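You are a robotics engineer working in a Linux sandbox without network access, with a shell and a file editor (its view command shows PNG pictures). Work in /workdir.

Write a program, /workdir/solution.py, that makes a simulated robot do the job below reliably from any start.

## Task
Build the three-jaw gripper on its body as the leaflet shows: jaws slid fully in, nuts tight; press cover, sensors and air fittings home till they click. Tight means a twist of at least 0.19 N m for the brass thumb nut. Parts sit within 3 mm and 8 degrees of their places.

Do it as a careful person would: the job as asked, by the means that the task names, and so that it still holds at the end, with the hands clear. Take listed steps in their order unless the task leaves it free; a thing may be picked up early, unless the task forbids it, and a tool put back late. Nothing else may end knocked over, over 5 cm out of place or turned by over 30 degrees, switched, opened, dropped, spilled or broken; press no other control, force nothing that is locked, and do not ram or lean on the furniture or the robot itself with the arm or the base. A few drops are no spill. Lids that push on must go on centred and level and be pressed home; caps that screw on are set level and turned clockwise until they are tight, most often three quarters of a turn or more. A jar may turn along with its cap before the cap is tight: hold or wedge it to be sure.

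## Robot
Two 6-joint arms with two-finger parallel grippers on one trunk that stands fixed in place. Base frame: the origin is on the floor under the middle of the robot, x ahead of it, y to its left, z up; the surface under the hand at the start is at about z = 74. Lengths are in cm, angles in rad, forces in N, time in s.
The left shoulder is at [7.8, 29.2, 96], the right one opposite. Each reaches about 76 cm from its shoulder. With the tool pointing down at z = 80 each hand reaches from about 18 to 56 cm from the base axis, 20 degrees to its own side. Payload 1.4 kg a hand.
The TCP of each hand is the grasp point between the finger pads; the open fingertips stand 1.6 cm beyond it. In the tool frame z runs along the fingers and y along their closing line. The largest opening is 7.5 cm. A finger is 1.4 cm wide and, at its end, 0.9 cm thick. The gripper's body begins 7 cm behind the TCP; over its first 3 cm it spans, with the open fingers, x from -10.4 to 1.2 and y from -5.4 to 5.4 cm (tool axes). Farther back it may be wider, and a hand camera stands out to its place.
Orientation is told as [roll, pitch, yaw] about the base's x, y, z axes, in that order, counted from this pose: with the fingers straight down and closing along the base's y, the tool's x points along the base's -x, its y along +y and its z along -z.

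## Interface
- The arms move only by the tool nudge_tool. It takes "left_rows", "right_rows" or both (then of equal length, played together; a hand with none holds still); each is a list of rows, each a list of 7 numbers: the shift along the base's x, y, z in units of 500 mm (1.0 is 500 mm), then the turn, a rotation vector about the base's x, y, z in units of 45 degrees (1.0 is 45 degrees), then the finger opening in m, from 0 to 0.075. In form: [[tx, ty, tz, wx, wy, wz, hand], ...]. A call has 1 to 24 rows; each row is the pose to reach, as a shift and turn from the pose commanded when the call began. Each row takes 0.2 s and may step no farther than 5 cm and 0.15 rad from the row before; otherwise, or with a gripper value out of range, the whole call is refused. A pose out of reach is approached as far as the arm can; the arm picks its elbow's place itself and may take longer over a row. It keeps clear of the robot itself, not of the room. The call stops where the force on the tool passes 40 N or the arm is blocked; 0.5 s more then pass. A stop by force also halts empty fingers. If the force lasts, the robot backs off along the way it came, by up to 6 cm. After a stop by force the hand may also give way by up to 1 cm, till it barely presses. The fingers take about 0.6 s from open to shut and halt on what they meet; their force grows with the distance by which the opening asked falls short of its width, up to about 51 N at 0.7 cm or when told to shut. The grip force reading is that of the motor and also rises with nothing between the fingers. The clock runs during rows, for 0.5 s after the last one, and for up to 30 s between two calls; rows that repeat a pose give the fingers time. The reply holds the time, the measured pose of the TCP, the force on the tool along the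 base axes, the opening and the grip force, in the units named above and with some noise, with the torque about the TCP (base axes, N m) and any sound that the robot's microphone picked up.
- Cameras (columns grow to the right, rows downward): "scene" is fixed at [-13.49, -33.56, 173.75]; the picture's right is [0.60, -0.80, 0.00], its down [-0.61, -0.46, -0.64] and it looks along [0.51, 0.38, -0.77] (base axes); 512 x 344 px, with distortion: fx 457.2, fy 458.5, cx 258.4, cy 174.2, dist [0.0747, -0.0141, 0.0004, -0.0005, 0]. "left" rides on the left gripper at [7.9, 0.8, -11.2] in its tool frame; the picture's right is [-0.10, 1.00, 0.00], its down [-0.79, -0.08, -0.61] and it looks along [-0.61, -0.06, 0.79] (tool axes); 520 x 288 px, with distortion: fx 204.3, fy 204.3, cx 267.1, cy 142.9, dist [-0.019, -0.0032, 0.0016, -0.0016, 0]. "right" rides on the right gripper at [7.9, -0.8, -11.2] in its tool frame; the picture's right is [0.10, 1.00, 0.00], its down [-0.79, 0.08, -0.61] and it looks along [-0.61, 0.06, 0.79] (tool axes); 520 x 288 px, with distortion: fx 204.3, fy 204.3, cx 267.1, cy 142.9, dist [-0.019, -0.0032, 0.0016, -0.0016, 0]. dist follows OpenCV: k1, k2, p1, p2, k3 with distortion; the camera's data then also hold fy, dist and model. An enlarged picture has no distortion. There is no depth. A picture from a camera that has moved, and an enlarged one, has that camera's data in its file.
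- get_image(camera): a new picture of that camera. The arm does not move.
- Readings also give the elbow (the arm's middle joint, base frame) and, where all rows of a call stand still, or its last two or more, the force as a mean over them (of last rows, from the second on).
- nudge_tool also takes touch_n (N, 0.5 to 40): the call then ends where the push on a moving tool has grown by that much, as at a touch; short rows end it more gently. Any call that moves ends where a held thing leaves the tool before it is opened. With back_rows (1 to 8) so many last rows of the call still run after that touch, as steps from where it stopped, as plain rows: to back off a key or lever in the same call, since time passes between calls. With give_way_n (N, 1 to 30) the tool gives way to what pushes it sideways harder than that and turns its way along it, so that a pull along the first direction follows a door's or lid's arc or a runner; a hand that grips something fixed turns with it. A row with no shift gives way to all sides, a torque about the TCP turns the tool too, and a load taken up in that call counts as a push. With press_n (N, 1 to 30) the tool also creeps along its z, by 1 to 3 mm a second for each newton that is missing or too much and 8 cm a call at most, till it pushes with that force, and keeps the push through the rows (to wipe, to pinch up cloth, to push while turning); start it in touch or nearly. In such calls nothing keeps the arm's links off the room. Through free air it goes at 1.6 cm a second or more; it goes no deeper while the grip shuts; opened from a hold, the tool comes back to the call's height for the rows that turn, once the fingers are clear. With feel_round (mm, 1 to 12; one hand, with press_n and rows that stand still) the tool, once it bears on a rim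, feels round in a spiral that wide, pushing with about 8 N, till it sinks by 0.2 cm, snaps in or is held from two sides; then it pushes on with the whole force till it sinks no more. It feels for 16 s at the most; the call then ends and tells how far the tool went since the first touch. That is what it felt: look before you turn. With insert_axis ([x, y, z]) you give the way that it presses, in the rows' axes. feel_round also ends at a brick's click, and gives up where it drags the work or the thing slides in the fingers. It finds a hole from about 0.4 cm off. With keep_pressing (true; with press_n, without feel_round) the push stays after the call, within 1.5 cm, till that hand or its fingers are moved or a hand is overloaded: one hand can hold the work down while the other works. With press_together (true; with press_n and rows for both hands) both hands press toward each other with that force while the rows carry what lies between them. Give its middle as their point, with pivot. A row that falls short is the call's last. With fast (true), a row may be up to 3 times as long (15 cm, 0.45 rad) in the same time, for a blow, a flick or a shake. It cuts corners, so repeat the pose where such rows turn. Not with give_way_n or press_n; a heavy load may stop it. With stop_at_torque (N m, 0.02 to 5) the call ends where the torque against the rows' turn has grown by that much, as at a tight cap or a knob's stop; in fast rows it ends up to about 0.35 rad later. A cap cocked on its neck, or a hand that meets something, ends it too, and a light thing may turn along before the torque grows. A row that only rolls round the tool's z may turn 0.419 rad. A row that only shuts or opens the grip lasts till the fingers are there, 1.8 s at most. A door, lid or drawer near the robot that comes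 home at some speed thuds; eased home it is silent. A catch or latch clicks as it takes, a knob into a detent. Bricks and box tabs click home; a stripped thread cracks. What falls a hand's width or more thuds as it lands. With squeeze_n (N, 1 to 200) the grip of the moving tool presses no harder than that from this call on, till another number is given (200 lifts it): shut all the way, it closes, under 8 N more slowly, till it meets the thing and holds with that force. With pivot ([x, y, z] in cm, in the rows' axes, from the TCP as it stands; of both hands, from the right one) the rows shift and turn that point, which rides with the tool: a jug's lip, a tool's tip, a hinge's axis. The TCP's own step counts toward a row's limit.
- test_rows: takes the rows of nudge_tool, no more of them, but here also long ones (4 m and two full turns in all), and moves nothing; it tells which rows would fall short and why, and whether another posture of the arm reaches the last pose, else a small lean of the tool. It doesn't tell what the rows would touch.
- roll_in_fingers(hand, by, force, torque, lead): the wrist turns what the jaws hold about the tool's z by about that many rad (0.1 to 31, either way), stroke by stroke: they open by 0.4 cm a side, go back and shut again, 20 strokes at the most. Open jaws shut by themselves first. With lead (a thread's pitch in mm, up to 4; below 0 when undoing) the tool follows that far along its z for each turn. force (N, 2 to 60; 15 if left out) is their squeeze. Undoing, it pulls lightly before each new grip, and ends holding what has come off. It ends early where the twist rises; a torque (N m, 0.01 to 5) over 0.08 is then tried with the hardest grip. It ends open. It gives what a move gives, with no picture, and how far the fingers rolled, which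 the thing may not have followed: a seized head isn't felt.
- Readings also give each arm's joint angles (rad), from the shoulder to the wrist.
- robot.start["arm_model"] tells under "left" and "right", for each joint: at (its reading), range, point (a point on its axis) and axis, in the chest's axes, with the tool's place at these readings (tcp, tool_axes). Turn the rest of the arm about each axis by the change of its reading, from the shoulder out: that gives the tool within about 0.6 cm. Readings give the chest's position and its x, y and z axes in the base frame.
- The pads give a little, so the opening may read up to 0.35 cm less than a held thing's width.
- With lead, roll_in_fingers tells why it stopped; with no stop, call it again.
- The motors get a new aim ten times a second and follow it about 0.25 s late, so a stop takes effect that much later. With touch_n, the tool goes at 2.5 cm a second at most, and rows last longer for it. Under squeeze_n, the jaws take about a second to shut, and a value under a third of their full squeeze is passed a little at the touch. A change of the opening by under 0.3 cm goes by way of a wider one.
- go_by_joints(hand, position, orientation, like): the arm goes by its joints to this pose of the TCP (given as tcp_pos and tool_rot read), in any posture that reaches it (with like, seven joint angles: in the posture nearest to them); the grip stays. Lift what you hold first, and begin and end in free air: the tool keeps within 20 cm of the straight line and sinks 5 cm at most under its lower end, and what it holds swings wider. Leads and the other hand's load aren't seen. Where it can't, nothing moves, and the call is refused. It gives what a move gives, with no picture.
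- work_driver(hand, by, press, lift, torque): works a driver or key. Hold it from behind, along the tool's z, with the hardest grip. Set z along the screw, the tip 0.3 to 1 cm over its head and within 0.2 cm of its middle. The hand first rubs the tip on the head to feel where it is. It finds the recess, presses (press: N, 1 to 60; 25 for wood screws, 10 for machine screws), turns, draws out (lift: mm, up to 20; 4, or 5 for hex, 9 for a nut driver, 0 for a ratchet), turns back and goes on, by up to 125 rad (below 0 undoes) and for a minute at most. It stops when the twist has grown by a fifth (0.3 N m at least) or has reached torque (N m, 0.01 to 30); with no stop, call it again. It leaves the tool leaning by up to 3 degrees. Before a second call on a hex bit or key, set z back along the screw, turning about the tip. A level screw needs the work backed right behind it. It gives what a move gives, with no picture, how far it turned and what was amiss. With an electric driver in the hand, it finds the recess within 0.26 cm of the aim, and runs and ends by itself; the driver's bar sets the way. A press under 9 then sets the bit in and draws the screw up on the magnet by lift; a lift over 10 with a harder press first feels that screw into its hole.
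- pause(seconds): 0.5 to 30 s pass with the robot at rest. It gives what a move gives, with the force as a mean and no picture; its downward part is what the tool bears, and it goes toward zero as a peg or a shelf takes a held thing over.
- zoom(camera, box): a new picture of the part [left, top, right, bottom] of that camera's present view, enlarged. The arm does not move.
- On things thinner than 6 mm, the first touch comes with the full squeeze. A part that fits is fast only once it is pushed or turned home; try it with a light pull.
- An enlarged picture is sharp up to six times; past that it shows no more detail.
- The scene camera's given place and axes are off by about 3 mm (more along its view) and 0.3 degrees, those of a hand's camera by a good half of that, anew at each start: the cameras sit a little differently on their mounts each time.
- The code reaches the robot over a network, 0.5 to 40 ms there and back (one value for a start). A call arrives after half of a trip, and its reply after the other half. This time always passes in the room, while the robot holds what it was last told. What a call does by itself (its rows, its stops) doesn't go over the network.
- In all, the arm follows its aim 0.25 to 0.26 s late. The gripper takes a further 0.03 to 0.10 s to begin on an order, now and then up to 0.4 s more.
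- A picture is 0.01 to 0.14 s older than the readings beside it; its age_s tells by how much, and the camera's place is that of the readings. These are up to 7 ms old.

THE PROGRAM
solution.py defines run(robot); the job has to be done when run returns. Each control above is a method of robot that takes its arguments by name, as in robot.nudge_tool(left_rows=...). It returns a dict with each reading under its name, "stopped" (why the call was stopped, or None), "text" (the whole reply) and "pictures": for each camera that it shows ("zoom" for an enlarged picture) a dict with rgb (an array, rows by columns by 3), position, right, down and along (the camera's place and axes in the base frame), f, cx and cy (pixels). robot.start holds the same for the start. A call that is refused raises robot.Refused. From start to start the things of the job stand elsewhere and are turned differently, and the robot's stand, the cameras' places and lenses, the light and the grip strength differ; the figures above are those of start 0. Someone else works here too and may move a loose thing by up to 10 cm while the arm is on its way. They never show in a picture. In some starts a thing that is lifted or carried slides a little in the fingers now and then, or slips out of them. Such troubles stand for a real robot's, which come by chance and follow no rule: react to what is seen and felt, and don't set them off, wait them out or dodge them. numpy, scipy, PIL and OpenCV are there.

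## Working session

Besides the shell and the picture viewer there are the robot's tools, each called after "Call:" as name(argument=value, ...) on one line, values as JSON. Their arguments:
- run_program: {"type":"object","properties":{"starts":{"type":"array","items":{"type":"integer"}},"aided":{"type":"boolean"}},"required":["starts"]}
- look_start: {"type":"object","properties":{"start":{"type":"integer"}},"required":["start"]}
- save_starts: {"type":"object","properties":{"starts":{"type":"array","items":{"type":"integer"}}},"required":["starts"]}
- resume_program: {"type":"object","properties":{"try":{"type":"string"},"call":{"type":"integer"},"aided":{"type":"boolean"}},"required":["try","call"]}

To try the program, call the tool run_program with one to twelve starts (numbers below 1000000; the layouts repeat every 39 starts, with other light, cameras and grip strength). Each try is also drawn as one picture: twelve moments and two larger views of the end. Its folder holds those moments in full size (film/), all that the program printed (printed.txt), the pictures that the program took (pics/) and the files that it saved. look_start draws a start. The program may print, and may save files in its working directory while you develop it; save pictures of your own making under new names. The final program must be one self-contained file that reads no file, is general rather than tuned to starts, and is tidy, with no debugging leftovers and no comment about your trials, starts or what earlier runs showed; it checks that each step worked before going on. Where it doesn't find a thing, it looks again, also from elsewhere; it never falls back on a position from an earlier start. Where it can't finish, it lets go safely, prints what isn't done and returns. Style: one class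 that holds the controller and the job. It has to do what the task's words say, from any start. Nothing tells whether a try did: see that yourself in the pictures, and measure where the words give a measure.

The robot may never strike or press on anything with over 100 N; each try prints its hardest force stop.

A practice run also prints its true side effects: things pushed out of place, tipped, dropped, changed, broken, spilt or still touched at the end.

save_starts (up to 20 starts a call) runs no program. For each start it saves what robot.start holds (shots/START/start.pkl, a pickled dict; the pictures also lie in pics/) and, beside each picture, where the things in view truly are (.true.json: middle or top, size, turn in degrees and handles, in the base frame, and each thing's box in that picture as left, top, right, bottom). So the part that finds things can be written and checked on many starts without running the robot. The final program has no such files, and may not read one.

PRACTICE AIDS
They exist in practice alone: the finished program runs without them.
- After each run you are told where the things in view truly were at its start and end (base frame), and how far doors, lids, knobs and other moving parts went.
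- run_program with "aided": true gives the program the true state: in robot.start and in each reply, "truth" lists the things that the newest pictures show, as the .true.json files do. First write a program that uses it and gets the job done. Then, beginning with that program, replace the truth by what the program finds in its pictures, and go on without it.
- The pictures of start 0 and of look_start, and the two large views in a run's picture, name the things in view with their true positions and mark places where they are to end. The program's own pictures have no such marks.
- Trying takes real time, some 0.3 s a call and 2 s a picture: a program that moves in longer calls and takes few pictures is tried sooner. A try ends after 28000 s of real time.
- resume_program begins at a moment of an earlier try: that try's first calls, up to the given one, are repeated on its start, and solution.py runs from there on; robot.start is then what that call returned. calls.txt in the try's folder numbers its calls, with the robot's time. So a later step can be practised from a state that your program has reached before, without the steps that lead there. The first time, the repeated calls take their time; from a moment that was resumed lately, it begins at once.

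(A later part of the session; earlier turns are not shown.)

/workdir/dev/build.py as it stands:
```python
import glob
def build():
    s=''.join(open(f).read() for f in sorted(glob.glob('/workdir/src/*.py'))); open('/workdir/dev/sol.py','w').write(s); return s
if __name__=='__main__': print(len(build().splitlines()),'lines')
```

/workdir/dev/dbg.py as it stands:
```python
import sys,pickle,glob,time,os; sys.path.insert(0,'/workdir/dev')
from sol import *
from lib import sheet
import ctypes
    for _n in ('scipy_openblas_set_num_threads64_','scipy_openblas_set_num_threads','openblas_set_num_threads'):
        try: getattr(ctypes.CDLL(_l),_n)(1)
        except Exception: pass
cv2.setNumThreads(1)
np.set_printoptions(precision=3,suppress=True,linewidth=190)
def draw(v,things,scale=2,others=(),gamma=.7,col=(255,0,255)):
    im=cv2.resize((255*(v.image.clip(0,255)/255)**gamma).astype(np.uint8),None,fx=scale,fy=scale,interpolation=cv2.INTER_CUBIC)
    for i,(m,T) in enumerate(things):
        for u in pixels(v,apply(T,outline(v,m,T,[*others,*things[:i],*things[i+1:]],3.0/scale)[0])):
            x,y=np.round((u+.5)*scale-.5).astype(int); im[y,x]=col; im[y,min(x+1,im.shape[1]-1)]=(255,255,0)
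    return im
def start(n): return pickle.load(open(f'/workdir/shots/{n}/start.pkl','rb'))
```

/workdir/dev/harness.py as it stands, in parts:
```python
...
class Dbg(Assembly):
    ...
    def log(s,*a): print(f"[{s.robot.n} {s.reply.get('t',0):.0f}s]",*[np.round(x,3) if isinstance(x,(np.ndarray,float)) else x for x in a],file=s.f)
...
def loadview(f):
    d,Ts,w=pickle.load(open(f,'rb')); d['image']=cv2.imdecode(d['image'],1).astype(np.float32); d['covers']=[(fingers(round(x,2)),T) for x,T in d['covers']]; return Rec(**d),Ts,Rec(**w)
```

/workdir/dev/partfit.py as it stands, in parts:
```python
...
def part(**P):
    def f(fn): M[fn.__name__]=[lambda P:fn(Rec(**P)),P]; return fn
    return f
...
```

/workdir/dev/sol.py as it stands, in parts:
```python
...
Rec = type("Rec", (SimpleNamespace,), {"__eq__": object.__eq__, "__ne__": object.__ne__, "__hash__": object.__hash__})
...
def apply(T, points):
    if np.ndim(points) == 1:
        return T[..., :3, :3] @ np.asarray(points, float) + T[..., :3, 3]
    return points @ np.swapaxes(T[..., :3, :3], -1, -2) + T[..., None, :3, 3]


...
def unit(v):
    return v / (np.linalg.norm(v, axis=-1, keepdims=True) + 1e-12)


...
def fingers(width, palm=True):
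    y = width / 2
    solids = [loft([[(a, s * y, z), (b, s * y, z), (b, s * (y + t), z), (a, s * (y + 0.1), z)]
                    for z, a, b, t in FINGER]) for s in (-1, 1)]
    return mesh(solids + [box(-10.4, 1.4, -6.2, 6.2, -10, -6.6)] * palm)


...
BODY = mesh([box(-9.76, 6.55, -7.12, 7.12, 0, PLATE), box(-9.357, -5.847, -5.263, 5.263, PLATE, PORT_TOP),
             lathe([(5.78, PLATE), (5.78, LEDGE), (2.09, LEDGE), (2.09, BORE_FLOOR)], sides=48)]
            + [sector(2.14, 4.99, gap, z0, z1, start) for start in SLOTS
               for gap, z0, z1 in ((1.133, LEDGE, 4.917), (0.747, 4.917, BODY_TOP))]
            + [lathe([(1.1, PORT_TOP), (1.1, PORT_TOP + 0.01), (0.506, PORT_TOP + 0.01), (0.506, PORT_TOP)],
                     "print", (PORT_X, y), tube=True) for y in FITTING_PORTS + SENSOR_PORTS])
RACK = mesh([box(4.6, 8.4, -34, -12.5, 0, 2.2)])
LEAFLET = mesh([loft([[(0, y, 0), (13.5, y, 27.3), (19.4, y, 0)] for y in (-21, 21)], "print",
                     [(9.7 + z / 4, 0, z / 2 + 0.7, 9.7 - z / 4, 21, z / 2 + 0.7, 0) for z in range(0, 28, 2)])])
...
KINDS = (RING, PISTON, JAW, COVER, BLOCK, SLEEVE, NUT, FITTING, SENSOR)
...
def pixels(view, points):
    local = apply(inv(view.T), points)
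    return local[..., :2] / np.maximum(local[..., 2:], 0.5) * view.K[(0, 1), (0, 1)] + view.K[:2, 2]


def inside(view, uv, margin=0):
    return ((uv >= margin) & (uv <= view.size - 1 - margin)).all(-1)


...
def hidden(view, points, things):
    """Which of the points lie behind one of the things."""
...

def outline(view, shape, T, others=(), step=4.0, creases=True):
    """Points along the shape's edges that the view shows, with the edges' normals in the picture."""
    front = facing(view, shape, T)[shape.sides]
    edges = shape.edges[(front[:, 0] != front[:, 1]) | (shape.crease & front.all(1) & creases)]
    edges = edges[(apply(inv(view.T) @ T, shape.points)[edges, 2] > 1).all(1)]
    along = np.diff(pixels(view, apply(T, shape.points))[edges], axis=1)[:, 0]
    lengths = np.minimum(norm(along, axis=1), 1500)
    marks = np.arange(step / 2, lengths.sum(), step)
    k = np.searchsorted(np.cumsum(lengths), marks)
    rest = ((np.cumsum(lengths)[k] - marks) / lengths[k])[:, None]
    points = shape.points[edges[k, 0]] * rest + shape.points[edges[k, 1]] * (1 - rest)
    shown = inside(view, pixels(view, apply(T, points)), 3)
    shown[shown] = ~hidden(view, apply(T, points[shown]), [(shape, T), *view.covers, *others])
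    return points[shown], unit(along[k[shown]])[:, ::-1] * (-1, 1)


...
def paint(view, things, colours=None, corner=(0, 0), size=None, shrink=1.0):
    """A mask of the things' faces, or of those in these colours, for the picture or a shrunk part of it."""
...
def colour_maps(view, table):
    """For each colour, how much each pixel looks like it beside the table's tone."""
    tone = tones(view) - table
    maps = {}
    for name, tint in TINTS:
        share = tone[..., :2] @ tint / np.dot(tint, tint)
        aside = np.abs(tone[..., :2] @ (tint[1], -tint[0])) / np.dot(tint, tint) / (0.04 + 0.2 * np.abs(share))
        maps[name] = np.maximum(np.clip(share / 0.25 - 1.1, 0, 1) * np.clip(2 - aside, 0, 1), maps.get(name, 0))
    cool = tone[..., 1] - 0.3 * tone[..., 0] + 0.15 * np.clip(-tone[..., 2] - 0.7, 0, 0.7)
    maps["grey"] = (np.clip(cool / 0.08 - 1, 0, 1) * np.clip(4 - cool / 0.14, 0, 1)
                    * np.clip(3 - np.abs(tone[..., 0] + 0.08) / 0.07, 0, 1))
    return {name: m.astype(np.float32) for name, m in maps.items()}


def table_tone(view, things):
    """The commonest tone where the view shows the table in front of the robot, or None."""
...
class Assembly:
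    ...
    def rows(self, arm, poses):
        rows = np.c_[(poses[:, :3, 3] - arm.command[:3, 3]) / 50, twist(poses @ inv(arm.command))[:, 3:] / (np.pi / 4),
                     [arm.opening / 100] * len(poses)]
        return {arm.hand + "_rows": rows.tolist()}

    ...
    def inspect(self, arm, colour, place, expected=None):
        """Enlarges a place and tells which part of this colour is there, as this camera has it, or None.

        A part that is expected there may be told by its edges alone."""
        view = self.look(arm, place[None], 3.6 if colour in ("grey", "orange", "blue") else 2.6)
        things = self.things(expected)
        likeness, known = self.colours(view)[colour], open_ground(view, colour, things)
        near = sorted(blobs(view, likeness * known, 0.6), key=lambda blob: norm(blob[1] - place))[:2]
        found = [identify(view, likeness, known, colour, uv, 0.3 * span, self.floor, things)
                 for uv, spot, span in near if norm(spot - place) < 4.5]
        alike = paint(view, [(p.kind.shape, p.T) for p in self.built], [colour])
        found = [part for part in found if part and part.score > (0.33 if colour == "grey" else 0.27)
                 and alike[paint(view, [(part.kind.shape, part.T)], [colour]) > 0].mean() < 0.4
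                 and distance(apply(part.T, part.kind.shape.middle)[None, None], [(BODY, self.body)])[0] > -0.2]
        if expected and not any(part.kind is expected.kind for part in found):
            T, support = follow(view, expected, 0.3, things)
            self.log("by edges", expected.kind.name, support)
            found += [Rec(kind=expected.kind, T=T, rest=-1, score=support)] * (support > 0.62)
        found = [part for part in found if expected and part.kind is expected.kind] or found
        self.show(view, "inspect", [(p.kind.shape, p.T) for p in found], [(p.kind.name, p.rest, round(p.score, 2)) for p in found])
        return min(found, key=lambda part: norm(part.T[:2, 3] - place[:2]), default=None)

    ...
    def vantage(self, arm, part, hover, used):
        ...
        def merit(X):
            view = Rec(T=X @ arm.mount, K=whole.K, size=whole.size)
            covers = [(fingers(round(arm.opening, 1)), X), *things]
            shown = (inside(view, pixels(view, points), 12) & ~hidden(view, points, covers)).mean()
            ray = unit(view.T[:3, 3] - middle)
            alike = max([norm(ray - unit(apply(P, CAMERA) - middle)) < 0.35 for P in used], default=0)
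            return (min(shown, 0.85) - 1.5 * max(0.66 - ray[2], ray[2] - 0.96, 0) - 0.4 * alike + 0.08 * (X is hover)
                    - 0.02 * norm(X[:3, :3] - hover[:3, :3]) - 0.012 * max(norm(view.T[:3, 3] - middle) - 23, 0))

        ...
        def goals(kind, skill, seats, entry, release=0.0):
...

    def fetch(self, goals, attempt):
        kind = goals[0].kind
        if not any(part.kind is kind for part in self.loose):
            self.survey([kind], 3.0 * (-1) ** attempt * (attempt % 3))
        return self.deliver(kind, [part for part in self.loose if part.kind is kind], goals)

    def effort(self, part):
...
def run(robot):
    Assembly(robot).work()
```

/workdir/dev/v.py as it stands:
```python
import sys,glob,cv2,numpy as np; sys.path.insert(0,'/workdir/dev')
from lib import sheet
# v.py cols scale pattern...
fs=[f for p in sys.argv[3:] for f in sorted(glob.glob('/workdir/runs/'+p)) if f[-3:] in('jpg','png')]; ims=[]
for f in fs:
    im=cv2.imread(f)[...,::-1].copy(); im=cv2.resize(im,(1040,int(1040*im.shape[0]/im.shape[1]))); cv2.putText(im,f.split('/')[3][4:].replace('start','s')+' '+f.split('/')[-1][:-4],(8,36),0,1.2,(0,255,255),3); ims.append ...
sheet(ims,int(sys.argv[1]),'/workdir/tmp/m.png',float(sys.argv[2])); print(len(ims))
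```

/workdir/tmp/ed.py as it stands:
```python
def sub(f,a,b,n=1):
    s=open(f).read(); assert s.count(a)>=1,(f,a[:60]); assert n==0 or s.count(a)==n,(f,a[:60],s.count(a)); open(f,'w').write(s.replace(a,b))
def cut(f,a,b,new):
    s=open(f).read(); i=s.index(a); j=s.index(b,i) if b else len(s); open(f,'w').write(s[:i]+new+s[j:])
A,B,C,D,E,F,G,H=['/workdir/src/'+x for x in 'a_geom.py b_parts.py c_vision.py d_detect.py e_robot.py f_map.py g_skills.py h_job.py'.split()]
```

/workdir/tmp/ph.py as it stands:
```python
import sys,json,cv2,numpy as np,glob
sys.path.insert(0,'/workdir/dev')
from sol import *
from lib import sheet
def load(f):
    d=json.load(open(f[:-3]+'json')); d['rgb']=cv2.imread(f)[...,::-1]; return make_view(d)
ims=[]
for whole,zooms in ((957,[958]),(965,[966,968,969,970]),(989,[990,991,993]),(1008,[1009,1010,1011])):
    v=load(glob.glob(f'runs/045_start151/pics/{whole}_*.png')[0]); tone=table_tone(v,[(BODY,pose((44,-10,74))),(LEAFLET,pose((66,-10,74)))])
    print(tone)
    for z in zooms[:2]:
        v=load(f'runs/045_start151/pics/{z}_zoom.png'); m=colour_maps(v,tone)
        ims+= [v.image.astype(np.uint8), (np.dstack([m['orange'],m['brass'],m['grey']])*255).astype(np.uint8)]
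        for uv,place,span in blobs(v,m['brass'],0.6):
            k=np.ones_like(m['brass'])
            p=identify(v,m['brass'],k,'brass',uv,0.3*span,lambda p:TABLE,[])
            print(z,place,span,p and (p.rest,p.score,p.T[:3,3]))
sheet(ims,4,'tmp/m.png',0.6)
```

View /workdir/tmp/m.png

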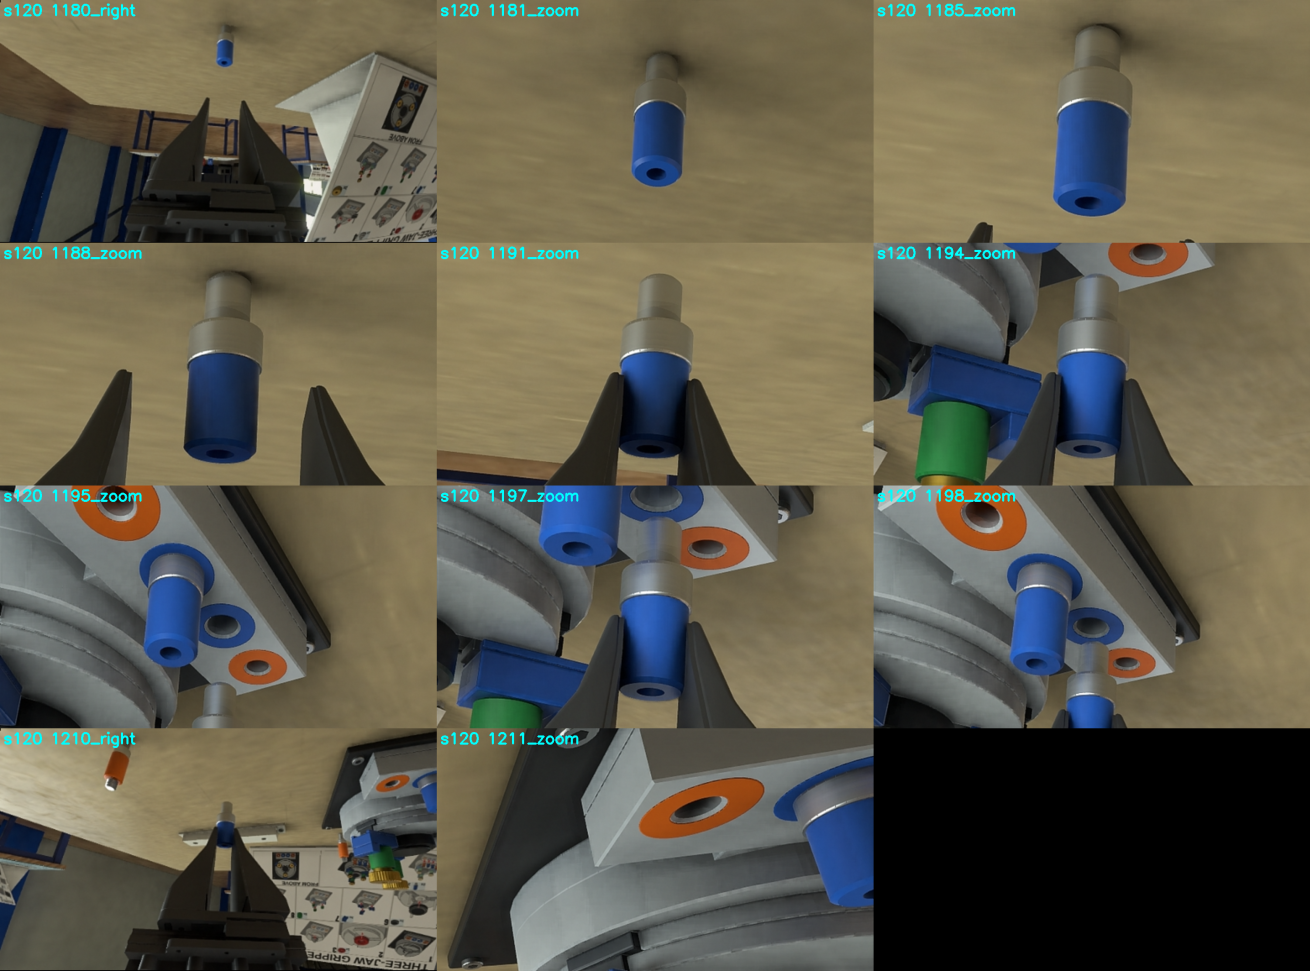

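```bash
cd /workdir; python3 - <<'E'
import json,glob,os,numpy as np
for n in (154,127):
  L=[l.split() for l in open(f'runs/045_start{n}/calls.txt')]
  s=''.join({'nudge_tool':'n','go_by_joints':'j','get_image':'I','zoom':'z','test_rows':'T'}[l[3]] for l in L)
  for k in range(300,800,100): print(k+1,L[k][1],s[k:k+100])
  fs=sorted(glob.glob(f'runs/045_start{n}/pics/*.json'), key=lambda f:int(os.path.basename(f).split('_')[0]))
  print(' '.join(os.path.basename(f)[:-5].replace('_zoom','') for f in fs if 380<int(os.path.basename(f).split('_')[0])<720))
E
```

```text
301 362.1 nnznnjIznTnznnznnznjzznzznnnnnnnznnjIzzznTnznnznnznjzzzznzznnnnnnnnnnnnnnnzznzznnnnnnnnnnnzznzznnnnn
401 489.6 nnnnnnnnnnnnnnnjIznnnnnnnjIzznTnznnnznnznjzzzznzznnnnnnnnnnnnnnnnnnnnnzznzznnnnnnnnnnnnnnnnnznnjIznT
501 628.4 nznnznnznjzznzznnnnnnnnznnnjIzzzznTnznnznnznjzznzznnnnnnznnjIzzznTnznnznnznjzznzznnnnnnznnjIzznTnznn
601 743.1 nznnznjzznzznnnnnnznnjIznTnznnnnznnznjzznzznzznnnnznnjznnnnnnnnnznnnnnnnnnznnnnnnnnnznnnnnnnnnznnnnn
701 919.0 nnnnznnnnnnnnnznnnnnnnnnznnnnnnnnnnnnnnnnnnnznnnnnnnnnnnnnnnnnnnznnnnnnnnnnnnnnnnnnnnnnnnznnjnjIznTn
384 388 391 394 395 396 397 399 400 417 418 420 421 434 435 437 438 462_left 463 472_left 473 474 478 483 486 489 490 491 492 494 495 518 519 521 522 541 545_left 546 550 554 557 560 561 563 564 573 579_left 580 581 582 583 587 590 593 596 597 599 600 607 612_left 613 614 615 619 622 625 628 629 631 632 639 643_left 644 645 649 654 657 660 661 663 664 671 675_left 676 680 685 689 692 693 695 696 698 699 704 708 719
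301 369.7 nnnnznnjIznTnznnnznnznjzznzznnnnnnnznnjIznTnznnznnznjInnnnnnnnjIznTnznnznnznjzznzznnnnnnnnnnnnnzznzz
401 495.8 nnnnnnnnnnnnnnzznzznnnnnnnnnnnnnnnnjIzznnnnnnnnjnjIzznTnznnznnznjzznzznnnnnnnznjnznnznnnzznzznnnnnnn
501 645.8 znnjnjIznTnznnnznnznnjIzznnnnnnnnjnjIzznTnznnznnznjzznzznnnnnnnnnnznjnznnznznnnnnznjnznnznnnzznzznnn
601 782.4 nnnnnnznjnznnznznnnnnznjnznnznnnzznzznnnnnnnnnnnznnjIzzznTnznnznnznjzznzznnnnnnznnjIzznTnznnznnznjzz
701 912.8 nzznnnnnnznnjIzzznTnznnznnznjzznzznnnnnnznnjIzzznTnznnznnznjzznzznzznnnnznjznnnnnnnnznnnnnnnnznnnnnn
382_left 383 387 390 393 396_left 407_left 408 412 415 418 422 423 425 426 441 442 444 445 461 462 464 465 485_left 486 487 499_right 500 501 506 509 512 515 516 518 519 527 531 535 539 540 542 543 551 558_left 559 563 567 570 574_left 575 576 589_right 590 591 595 598 601 604 605 607 608 620 624 627 629 635 639 642 647 648 650 651 661 665 668 670 676 681 684 688 689 691 692 704 709_right 710 711 712 716 719
```

```bash
cd /workdir; python3 dev/v.py 4 0.32 '045_start154/pics/38[4-9]_*' '045_start154/pics/39[0-9]_*' '045_start154/pics/4[0-3][0-9]_*' '045_start154/pics/48[3-9]_*' '045_start154/pics/49[0-9]_*' '045_start154/pics/541_*'
```

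```text
26
```

View /workdir/tmp/m.png

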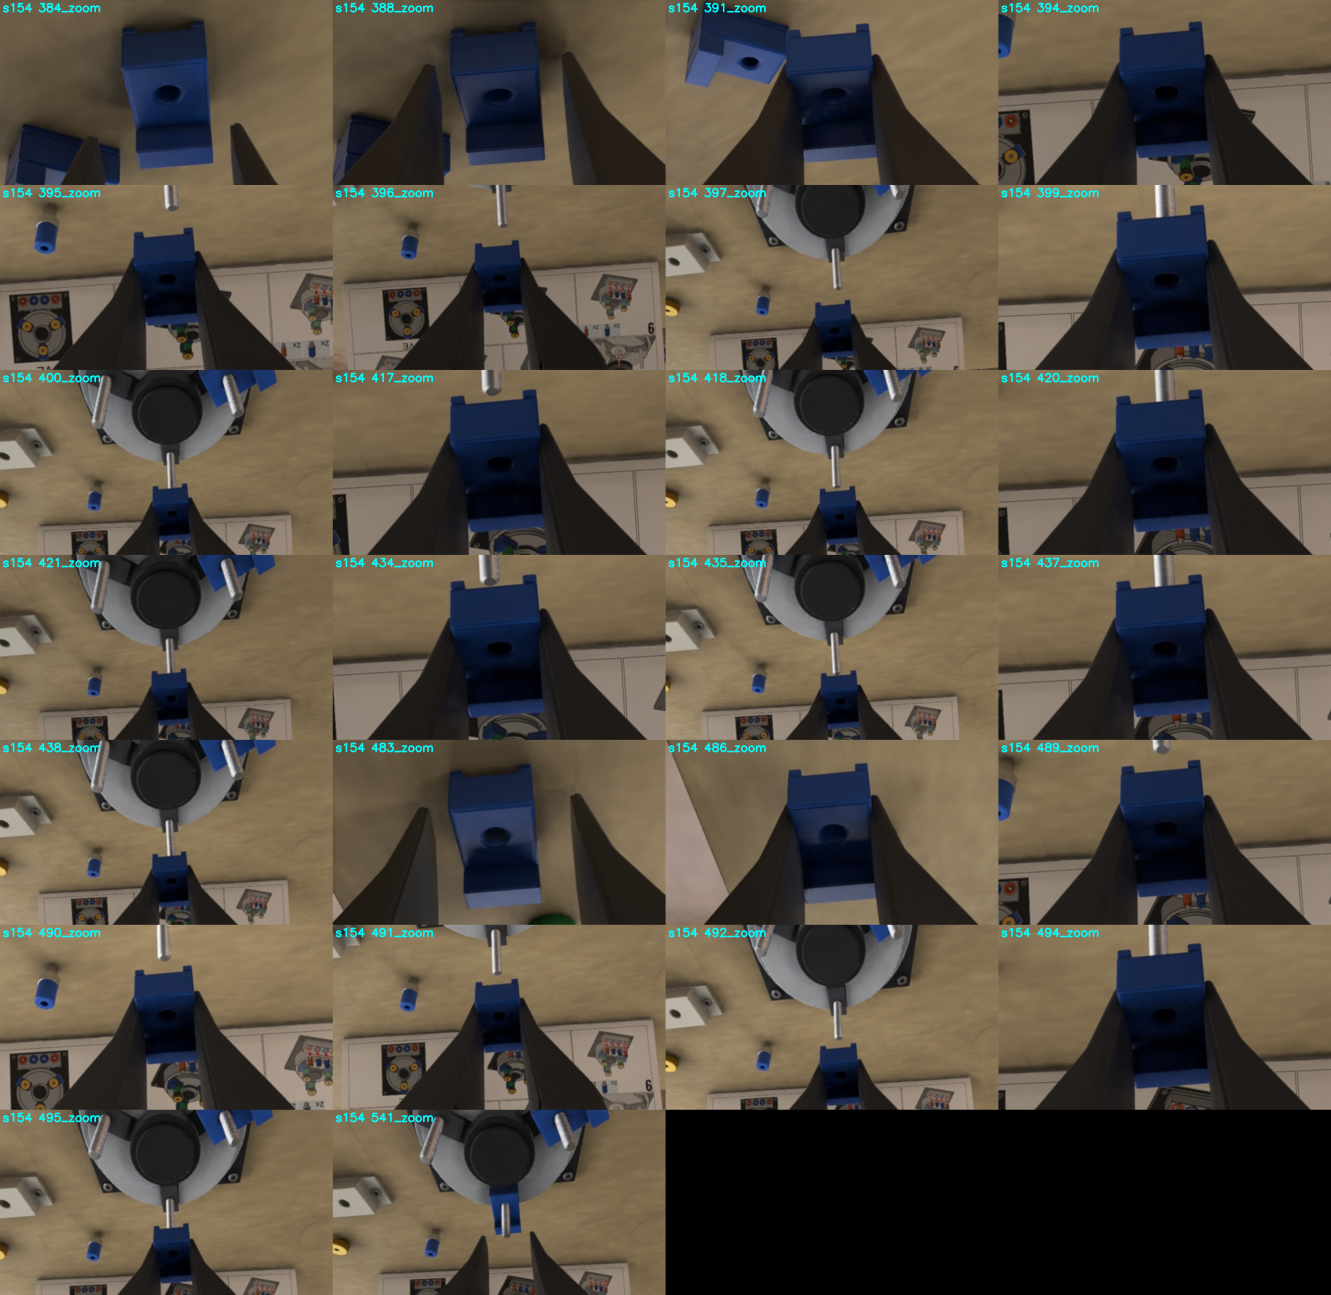

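```bash
cd /workdir; ls runs | sed 's/_start.*//' | uniq -c | tail -12 | tr '\n' ' '; echo; for r in runs/04[0-3]_*; do [ -f $r/log.txt ] && grep -h "_inspect" $r/log.txt | grep -v "\[\]" | sed "s|^|$r |"; done > tmp/insp.txt; wc -l tmp/insp.txt; python3 - <<'E'
import re,collections
c=collections.defaultdict(list)
for l in open('tmp/insp.txt'):
    for k,r,s in re.findall(r"\('(\w+)', (-?\d+), (?:np.float\d+\()?([\d.]+)",l): c[k,int(r)].append((float(s),l.split()[0][5:],l.split()[3][2:]))
for k in sorted(c):
    v=sorted(c[k]); print(k,len(v),[round(v[int(q*(len(v)-1))][0],2) for q in (0,.02,.1,.5)], v[:4] if k[1]>0 else '')
E
```

```text
      1 034       1 035      12 036       6 037      10 038      12 039       5 040       4 041       3 042      12 043       5 044      12 045 
827 tmp/insp.txt
('block', 0) 128 [0.31, 0.4, 0.58, 0.72] 
('cover', 0) 37 [0.46, 0.46, 0.55, 0.69] 
('cover', 1) 3 [0.37, 0.37, 0.37, 0.4] [(0.37, '043_start146', '055_inspect'), (0.4, '043_start139', '158_inspect'), (0.56, '043_start141', '039_inspect')]
('fitting', -1) 1 [0.67, 0.67, 0.67, 0.67] 
('fitting', 0) 84 [0.37, 0.48, 0.59, 0.69] 
('fitting', 1) 7 [0.27, 0.27, 0.27, 0.29] [(0.27, '043_start140', '026_inspect'), (0.28, '042_start53', '027_inspect'), (0.29, '040_start53', '038_inspect'), (0.29, '041_start92', '034_inspect')]
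('jaw', 0) 116 [0.34, 0.34, 0.41, 0.59] 
('jaw', 4) 1 [0.37, 0.37, 0.37, 0.37] [(0.37, '043_start132', '062_inspect')]
('nut', 0) 160 [0.27, 0.29, 0.45, 0.64] 
('nut', 1) 5 [0.31, 0.31, 0.31, 0.6] [(0.31, '043_start132', '332_inspect'), (0.54, '041_start92', '098_inspect'), (0.6, '041_start92', '091_inspect'), (0.6, '041_start92', '093_inspect')]
('nut', 3) 4 [0.45, 0.45, 0.45, 0.46] [(0.45, '041_start53', '068_inspect'), (0.46, '041_start92', '096_inspect'), (0.47, '041_start53', '066_inspect'), (0.57, '041_start53', '070_inspect')]
('piston', 0) 39 [0.35, 0.35, 0.5, 0.64] 
('ring', 0) 42 [0.43, 0.43, 0.56, 0.65] 
('sensor', -1) 1 [0.69, 0.69, 0.69, 0.69] 
('sensor', 0) 83 [0.34, 0.42, 0.49, 0.6] 
('sensor', 1) 3 [0.52, 0.52, 0.52, 0.62] [(0.52, '043_start140', '560_inspect'), (0.62, '043_start140', '572_inspect'), (0.64, '043_start140', '061_inspect')]
('sleeve', 0) 114 [0.42, 0.6, 0.68, 0.77] 
```

```bash
cd /workdir; python3 - <<'E'
import re,subprocess
fs=[]
for l in open('tmp/insp.txt'):
    m=re.findall(r"\('(\w+)', (-?\d+), (?:np.float\d+\()?([\d.]+)",l)
    if any((k,int(r)) in (('cover',1),('fitting',1),('jaw',4)) or (k=='nut' and float(s)<0.36) for k,r,s in m): fs.append(l.split()[0][5:]+'/'+l.split()[3]+'.jpg'); print(fs[-1],m)
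subprocess.run(['python3','dev/v.py','4','0.32',*fs[:24]])
E
```

```text
19
040_start53/v/033_inspect.jpg [('fitting', '1', '0.31')]
040_start53/v/038_inspect.jpg [('fitting', '1', '0.29')]
040_start92/v/071_inspect.jpg [('nut', '0', '0.27')]
041_start53/v/027_inspect.jpg [('fitting', '1', '0.3')]
041_start80/v/064_inspect.jpg [('nut', '0', '0.31')]
041_start92/v/034_inspect.jpg [('fitting', '1', '0.29')]
041_start92/v/077_inspect.jpg [('nut', '0', '0.27')]
042_start53/v/027_inspect.jpg [('fitting', '1', '0.28')]
043_start132/v/062_inspect.jpg [('jaw', '4', '0.37')]
043_start132/v/332_inspect.jpg [('nut', '1', '0.31')]
043_start137/v/218_inspect.jpg [('nut', '0', '0.29')]
043_start137/v/268_inspect.jpg [('nut', '0', '0.35')]
043_start139/v/158_inspect.jpg [('cover', '1', '0.4')]
043_start140/v/026_inspect.jpg [('fitting', '1', '0.27')]
043_start141/v/039_inspect.jpg [('cover', '1', '0.56')]
043_start145/v/207_inspect.jpg [('nut', '0', '0.32')]
043_start146/v/038_inspect.jpg [('fitting', '1', '0.41')]
043_start146/v/055_inspect.jpg [('cover', '1', '0.37')]
043_start147/v/048_inspect.jpg [('nut', '0', '0.28')]
```

View /workdir/tmp/m.png

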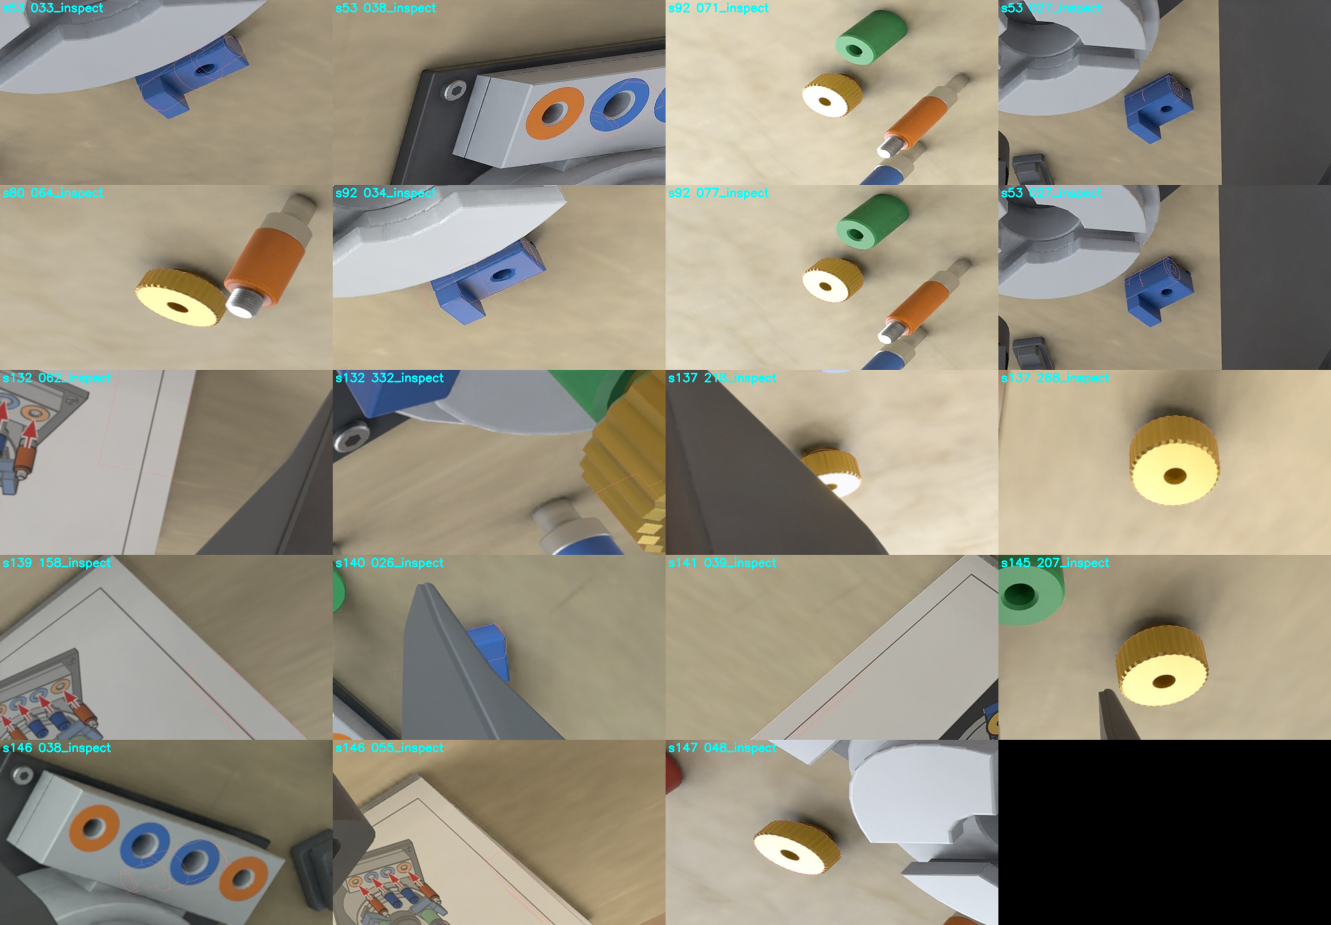

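```bash
cd /workdir; cat > tmp/vis.py <<'E'
import sys,re,glob; sys.path.insert(0,'/workdir/dev')
from harness import *
K={k.name:k for k in KINDS}; rows=[]
for r in sorted(glob.glob('runs/03[89]_*')+glob.glob('runs/04[0-3]_*')):
    if not os.path.exists(r+'/log.txt'): continue
    for l in open(r+'/log.txt'):
        if '_inspect' not in l: continue
        m=re.findall(r"\('(\w+)', (-?\d+), (?:np.float\d+\()?([\d.]+)",l)
        if not m: continue
        f=r+'/'+l.split()[2]+'.pkl'
        if not os.path.exists(f): continue
        v,Ts,w=loadview(f)
        th=[(BODY,w.body),(RACK,w.body),(LEAFLET,w.leaflet)]+[(K[n].shape,T) for n,T in w.built]
        for (k,rest,s),T in zip(m,Ts):
            P=apply(T,K[k].shape.points); share=(inside(v,pixels(v,P))&~hidden(v,P,v.covers+th)).mean()
            rows.append((round(share,2),k,int(rest),float(s),f[5:-4]))
rows.sort(); print(len(rows))
for x in rows:
    if x[0]<0.55 or x[2]!=0 and x[3]<0.45: print(x)
pickle.dump(rows,open('tmp/vis.pkl','wb'))
E
python3 tmp/vis.py
```

```text
1865
(np.float64(0.02), 'fitting', 0, 0.52, '043_start136/v/468_inspect')
(np.float64(0.02), 'fitting', 1, 0.41, '043_start146/v/038_inspect')
(np.float64(0.02), 'fitting', 1, 0.45, '038_start74/v/039_inspect')
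(np.float64(0.03), 'fitting', 1, 0.29, '040_start53/v/038_inspect')
(np.float64(0.04), 'fitting', 1, 0.35, '038_start74/v/038_inspect')
(np.float64(0.04), 'fitting', 1, 0.38, '038_start74/v/038_inspect')
(np.float64(0.08), 'fitting', 0, 0.41, '039_start66/v/462_inspect')
(np.float64(0.1), 'sleeve', -1, 0.99, '039_start89/v/074_inspect')
(np.float64(0.14), 'cover', 1, 0.37, '043_start146/v/055_inspect')
(np.float64(0.14), 'jaw', 0, 0.45, '038_start65/v/028_inspect')
(np.float64(0.17), 'cover', 1, 0.4, '043_start139/v/158_inspect')
(np.float64(0.17), 'cover', 1, 0.56, '043_start141/v/039_inspect')
(np.float64(0.17), 'fitting', -1, 0.78, '039_start79/v/200_inspect')
(np.float64(0.18), 'block', 0, 0.28, '038_start55/v/031_inspect')
(np.float64(0.18), 'jaw', 4, 0.37, '043_start132/v/062_inspect')
(np.float64(0.19), 'block', 0, 0.36, '040_start53/v/027_inspect')
(np.float64(0.21), 'block', 0, 0.65, '043_start141/v/044_inspect')
(np.float64(0.24), 'jaw', 0, 0.34, '043_start134/v/052_inspect')
(np.float64(0.24), 'jaw', 0, 0.37, '040_start53/v/062_inspect')
(np.float64(0.25), 'block', 0, 0.41, '038_start49/v/028_inspect')
(np.float64(0.25), 'jaw', 0, 0.34, '042_start53/v/061_inspect')
(np.float64(0.26), 'jaw', 0, 0.36, '041_start53/v/061_inspect')
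(np.float64(0.28), 'jaw', 0, 0.37, '039_start87/v/064_inspect')
(np.float64(0.33), 'nut', 1, 0.31, '043_start132/v/332_inspect')
(np.float64(0.33), 'sleeve', 0, 0.42, '039_start84/v/027_inspect')
(np.float64(0.34), 'jaw', 0, 0.48, '039_start80/v/057_inspect')
(np.float64(0.34), 'sleeve', 0, 0.42, '043_start145/v/025_inspect')
(np.float64(0.35), 'jaw', 0, 0.51, '040_start80/v/059_inspect')
(np.float64(0.35), 'jaw', 4, 0.45, '039_start86/v/139_inspect')
(np.float64(0.35), 'sensor', -1, 0.67, '039_start78/v/248_inspect')
(np.float64(0.35), 'sleeve', 0, 0.68, '040_start81/v/025_inspect')
(np.float64(0.36), 'jaw', 0, 0.34, '043_start134/v/029_inspect')
(np.float64(0.36), 'jaw', 0, 0.56, '039_start79/v/064_inspect')
(np.float64(0.38), 'sleeve', 0, 0.48, '038_start74/v/030_inspect')
(np.float64(0.39), 'ring', 0, 0.43, '043_start139/v/055_inspect')
(np.float64(0.4), 'fitting', 1, 0.27, '043_start140/v/026_inspect')
(np.float64(0.4), 'fitting', 1, 0.36, '038_start75/v/081_inspect')
(np.float64(0.4), 'fitting', 1, 0.47, '039_start86/v/033_inspect')
(np.float64(0.4), 'nut', 0, 0.48, '043_start136/v/027_inspect')
(np.float64(0.4), 'sleeve', 0, 0.72, '039_start81/v/026_inspect')
(np.float64(0.44), 'fitting', 1, 0.32, '039_start86/v/027_inspect')
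(np.float64(0.45), 'nut', 0, 0.43, '038_start65/v/021_inspect')
(np.float64(0.45), 'nut', 0, 0.6, '043_start136/v/290_inspect')
(np.float64(0.46), 'fitting', 0, 0.53, '043_start135/v/032_inspect')
(np.float64(0.46), 'jaw', 0, 0.43, '038_start55/v/032_inspect')
(np.float64(0.47), 'block', 0, 0.62, '042_start14/v/027_inspect')
(np.float64(0.48), 'cover', 1, 0.6, '038_start55/v/027_inspect')
(np.float64(0.48), 'fitting', 1, 0.33, '038_start46/v/057_inspect')
(np.float64(0.49), 'jaw', 0, 0.39, '039_start86/v/054_inspect')
(np.float64(0.49), 'sensor', 1, 0.3, '039_start66/v/429_inspect')
(np.float64(0.5), 'block', 0, 0.65, '038_start46/v/078_inspect')
(np.float64(0.5), 'cover', 0, 0.43, '038_start77/v/031_inspect')
(np.float64(0.5), 'sensor', 0, 0.34, '043_start132/v/028_inspect')
(np.float64(0.5), 'sensor', 1, 0.38, '039_start66/v/135_inspect')
(np.float64(0.5), 'sleeve', 0, 0.6, '039_start86/v/025_inspect')
(np.float64(0.51), 'block', 0, 0.52, '043_start137/v/116_inspect')
(np.float64(0.51), 'cover', 0, 0.57, '043_start141/v/027_inspect')
(np.float64(0.51), 'fitting', 1, 0.29, '038_start75/v/029_inspect')
(np.float64(0.51), 'jaw', 0, 0.55, '043_start134/v/025_inspect')
(np.float64(0.51), 'nut', 0, 0.61, '038_start44/v/149_inspect')
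(np.float64(0.51), 'ring', 0, 0.5, '039_start89/v/052_inspect')
(np.float64(0.52), 'cover', 0, 0.57, '042_start14/v/074_inspect')
(np.float64(0.53), 'fitting', -1, 0.67, '043_start139/v/091_inspect')
(np.float64(0.53), 'nut', 0, 0.42, '039_start92/v/030_inspect')
(np.float64(0.53), 'nut', 0, 0.44, '043_start136/v/021_inspect')
(np.float64(0.54), 'fitting', 0, 0.37, '041_start80/v/026_inspect')
(np.float64(0.54), 'fitting', 1, 0.3, '041_start53/v/027_inspect')
(np.float64(0.54), 'nut', 0, 0.44, '042_start92/v/030_inspect')
(np.float64(0.54), 'piston', 0, 0.46, '043_start137/v/059_inspect')
(np.float64(0.54), 'piston', 0, 0.55, '040_start81/v/030_inspect')
(np.float64(0.59), 'sensor', 1, 0.42, '038_start46/v/032_inspect')
(np.float64(0.61), 'fitting', 1, 0.28, '042_start53/v/027_inspect')
(np.float64(0.73), 'sensor', 1, 0.42, '039_start66/v/490_inspect')
(np.float64(0.73), 'sensor', 1, 0.44, '039_start66/v/155_inspect')
(np.float64(0.74), 'block', 1, 0.41, '039_start81/v/104_inspect')
(np.float64(0.79), 'fitting', 1, 0.29, '041_start92/v/034_inspect')
(np.float64(0.79), 'fitting', 1, 0.31, '040_start53/v/033_inspect')
(np.float64(0.81), 'sensor', 1, 0.35, '039_start66/v/441_inspect')
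(np.float64(0.86), 'sensor', 1, 0.41, '039_start66/v/501_inspect')
(np.float64(0.92), 'jaw', 4, 0.41, '038_start75/v/076_inspect')
(np.float64(1.0), 'fitting', 1, 0.27, '038_start74/v/143_inspect')
(np.float64(1.0), 'nut', 2, 0.41, '039_start90/v/199_inspect')
(np.float64(1.0), 'sensor', 1, 0.41, '039_start66/v/506_inspect')
(np.float64(1.0), 'sensor', 1, 0.43, '039_start66/v/513_inspect')
```

```bash
cd /workdir; python3 - <<'E'
import pickle,subprocess
r=pickle.load(open('tmp/vis.pkl','rb'))
fs=[x[4]+'.jpg' for x in r if x[0]<0.4 and x[2]<=0]
subprocess.run(['python3','dev/v.py','5','0.25',*fs[:25]])
E
```

```text
24
```

View /workdir/tmp/m.png

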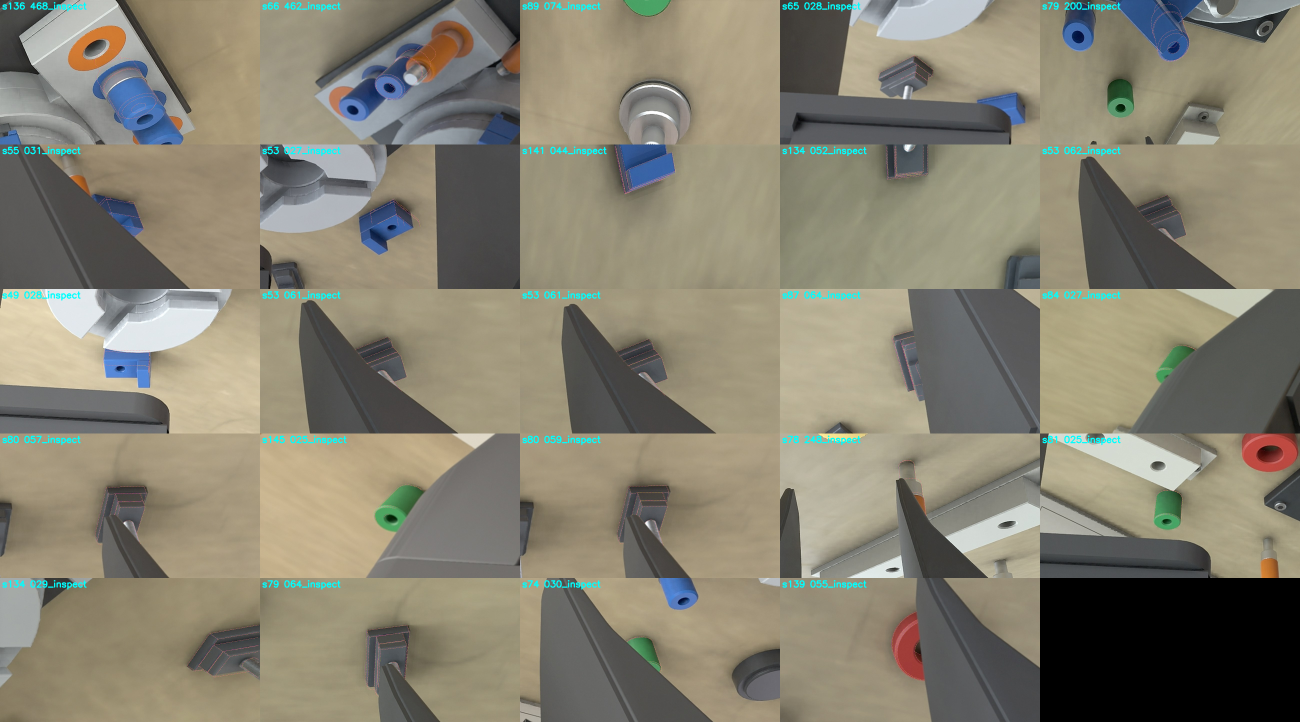

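```bash
cd /workdir; cp -r src tmp/src_before54; cp dev/sol.py tmp/sol_old.py; cat > tmp/p54.py <<'E'
from ed import *
sub(C,'''    cool = tone[..., 1] - 0.3''','''    glare = maps["brass"] * (view.image[..., 0] > 243) * (tone[..., 0] > 0.3)  # orange with its red cut off
    maps["orange"], maps["brass"] = np.maximum(maps["orange"], glare), maps["brass"] - glare
    cool = tone[..., 1] - 0.3''')
sub(C,'''def outline(view,''','''def in_sight(view, points, things, margin=0):
    """The share of the points that the view shows."""
    return (inside(view, pixels(view, points), margin) & ~hidden(view, points, [*view.covers, *things])).mean()


def outline(view,''')
sub(F,'''            view = Rec(T=X @ arm.mount, K=whole.K, size=whole.size)
            covers = [(fingers(round(arm.opening, 1)), X), *things]
            shown = (inside(view, pixels(view, points), 12) & ~hidden(view, points, covers)).mean()
            ray = unit(view.T[:3, 3] - middle)
''','''            view = Rec(T=X @ arm.mount, K=whole.K, size=whole.size, covers=[(fingers(round(arm.opening, 1)), X)])
            shown, ray = in_sight(view, points, things, 12), unit(view.T[:3, 3] - middle)
''')
sub(F,'''part.score > (0.33 if colour == "grey" else 0.27)
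''','''part.score > (0.33 if colour == "grey" or part.rest else 0.27)
                 and in_sight(view, apply(part.T, part.kind.shape.points), things) > (0.45 if part.rest else 0.12)
''')
sub(F,'''            found += [Rec(kind=expected.kind, T=T, rest=-1, score=support)] * (support > 0.62)
''','''            if support > 0.62 and in_sight(view, apply(T, expected.kind.shape.points), things) > 0.4:
                found.append(Rec(kind=expected.kind, T=T, rest=-1, score=support))
''')
sub(H,'''    def fetch(self, goals, attempt):
        kind = goals[0].kind
''','''    def fetch(self, goals, attempt):
        """Delivers a part to one of the goals. It is sought anew if none is listed, or the list has often misled."""
        kind = goals[0].kind
        if attempt % 5 == 4:
            self.loose = [part for part in self.loose if part.kind is not kind]
''')
E
cd tmp; python3 p54.py; cd ..; python3 dev/build.py; cat > tmp/gl.py <<'E'
import sys,re,glob; sys.path.insert(0,'/workdir/dev'); sys.path.insert(0,'/workdir/tmp')
from harness import *
import sol_old
from multiprocessing import Pool
K={k.name:k for k in KINDS}
rows=[x for x in pickle.load(open('tmp/vis.pkl','rb')) if x[1] in('nut','sensor') and x[2]>=0]
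tones_={}
def job(x):
    v,Ts,w=loadview('runs/'+x[4]+'.pkl'); run,k=x[4].split('/v/'); k=int(k[:3])
    scans=[f for f in sorted(glob.glob(f'runs/{run}/v/*_scan.pkl'))]
    f=min(scans,key=lambda f:abs(int(os.path.basename(f)[:3])-k)); sv,_,_=loadview(f)
    th=[(BODY,w.body),(RACK,w.body),(LEAFLET,w.leaflet)]
    t=table_tone(sv,th)
    if t is None: return None
    a,b=sol_old.colour_maps(v,t),colour_maps(v,t); kind=K[x[1]]
    m=paint(v,[(kind.shape,Ts[0])],[kind.colour])>0
    if m.sum()<50: return None
    return x[1],x[4],a[kind.colour][m].mean(),b[kind.colour][m].mean(),a['brass'][m].mean(),b['brass'][m].mean()
with Pool(4) as p: R=[r for r in p.map(job,rows) if r]
for k in('nut','sensor'):
    r=sorted([x for x in R if x[0]==k],key=lambda x:-abs(x[3]-x[2])); print(k,len(r))
    for x in r[:7]: print('  ',x[1],np.round(x[2:],2))
r=sorted([x for x in R if x[0]=='sensor'],key=lambda x:-x[5]); print([(x[1],round(float(x[5]),2)) for x in r[:6]])
E
python3 tmp/gl.py; python3 tmp/ph.py
```

```text
2084 lines
nut 350
   043_start132/v/332_inspect [0.99 0.99 0.99 0.99]
   043_start136/v/027_inspect [1. 1. 1. 1.]
   038_start65/v/021_inspect [0.43 0.43 0.43 0.43]
   043_start136/v/290_inspect [1. 1. 1. 1.]
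   038_start44/v/149_inspect [0.96 0.96 0.96 0.96]
   039_start92/v/030_inspect [0.38 0.38 0.38 0.38]
   043_start136/v/021_inspect [0.96 0.96 0.96 0.96]
sensor 211
   038_start75/v/252_inspect [0.94 0.94 0.31 0.11]
   038_start49/v/446_inspect [0.97 0.97 0.41 0.04]
   038_start44/v/493_inspect [0.96 0.96 0.37 0.24]
   038_start49/v/037_inspect [0.95 0.95 0.07 0.05]
   039_start86/v/247_inspect [0.97 0.97 0.32 0.32]
   039_start89/v/420_inspect [0.93 0.93 0.42 0.41]
   039_start92/v/020_inspect [0.95 0.95 0.1  0.08]
[('043_start142/v/466_inspect', 0.44), ('039_start89/v/420_inspect', 0.41), ('039_start89/v/435_inspect', 0.4), ('038_start71/v/061_inspect', 0.39), ('038_start46/v/352_inspect', 0.39), ('043_start147/v/257_inspect', 0.37)]
[ 0.12903166 -0.30111647  5.2883615 ]
[ 0.13058424 -0.3057561   5.2881136 ]
968 [57.56570513 -2.14071876 75.2       ] 2.6618688255281215 None
[ 0.12749624 -0.30310154  5.274038  ]
[ 0.12662935 -0.304811    5.2994275 ]
```

```bash
cd /workdir; sed -i 's/(view.image\[..., 0\] > 243) \* (tone\[..., 0\] > 0.3)/(view.image[..., 0] > 200) * (tone[..., 0] > 0.29)/' src/c_vision.py; python3 dev/build.py; python3 tmp/gl.py; python3 tmp/ph.py
```

```text
2084 lines
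nut 350
   043_start132/v/332_inspect [0.99 0.99 0.99 0.99]
   043_start136/v/027_inspect [1. 1. 1. 1.]
   038_start65/v/021_inspect [0.43 0.43 0.43 0.43]
   043_start136/v/290_inspect [1. 1. 1. 1.]
   038_start44/v/149_inspect [0.96 0.96 0.96 0.96]
   039_start92/v/030_inspect [0.38 0.38 0.38 0.38]
   043_start136/v/021_inspect [0.96 0.96 0.96 0.96]
sensor 211
   043_start147/v/257_inspect [0.93 0.95 0.37 0.12]
   038_start74/v/384_inspect [0.93 0.94 0.3  0.16]
   038_start75/v/252_inspect [0.94 0.95 0.31 0.03]
   043_start140/v/030_inspect [0.95 0.96 0.22 0.17]
   038_start49/v/446_inspect [0.97 0.98 0.41 0.  ]
   039_start89/v/420_inspect [0.93 0.94 0.42 0.04]
   038_start44/v/493_inspect [0.96 0.97 0.37 0.02]
[('043_start132/v/413_inspect', 0.33), ('038_start74/v/021_inspect', 0.32), ('039_start84/v/486_inspect', 0.3), ('038_start46/v/352_inspect', 0.29), ('039_start89/v/040_inspect', 0.29), ('043_start142/v/466_inspect', 0.24)]
[ 0.12903166 -0.30111647  5.2883615 ]
[ 0.13058424 -0.3057561   5.2881136 ]
[ 0.12749624 -0.30310154  5.274038  ]
[ 0.12662935 -0.304811    5.2994275 ]
```

```bash
cd /workdir; cp src/c_vision.py tmp/cv_keep.py; sed -i 's/(view.image\[..., 0\] > 200) \* (tone\[..., 0\] > 0.29)/(tone[..., 0] > 0.28)/' src/c_vision.py; python3 dev/build.py; python3 tmp/gl.py; python3 tmp/ph.py | grep -v "^\["
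```

```text
2084 lines
nut 350
   038_start46/v/279_inspect [0.98 0.84 0.98 0.84]
   043_start146/v/053_inspect [0.98 0.87 0.98 0.87]
   043_start136/v/290_inspect [1.  0.9 1.  0.9]
   038_start46/v/029_inspect [0.97 0.88 0.97 0.88]
   043_start142/v/156_inspect [0.99 0.91 0.99 0.91]
   038_start75/v/221_inspect [0.98 0.91 0.98 0.91]
   038_start75/v/268_inspect [0.98 0.91 0.98 0.91]
sensor 211
   038_start74/v/384_inspect [0.93 0.98 0.3  0.  ]
   043_start147/v/257_inspect [0.93 0.96 0.37 0.  ]
   043_start142/v/466_inspect [0.91 0.94 0.44 0.  ]
   038_start74/v/400_inspect [0.95 0.98 0.22 0.  ]
   043_start140/v/030_inspect [0.95 0.97 0.22 0.  ]
   043_start142/v/452_inspect [0.95 0.97 0.31 0.  ]
   043_start147/v/034_inspect [0.96 0.98 0.16 0.  ]
[('038_start46/v/032_inspect', 0.01), ('038_start46/v/028_inspect', 0.01), ('038_start75/v/252_inspect', 0.01), ('038_start49/v/037_inspect', 0.0), ('038_start65/v/281_inspect', 0.0), ('038_start49/v/446_inspect', 0.0)]
```

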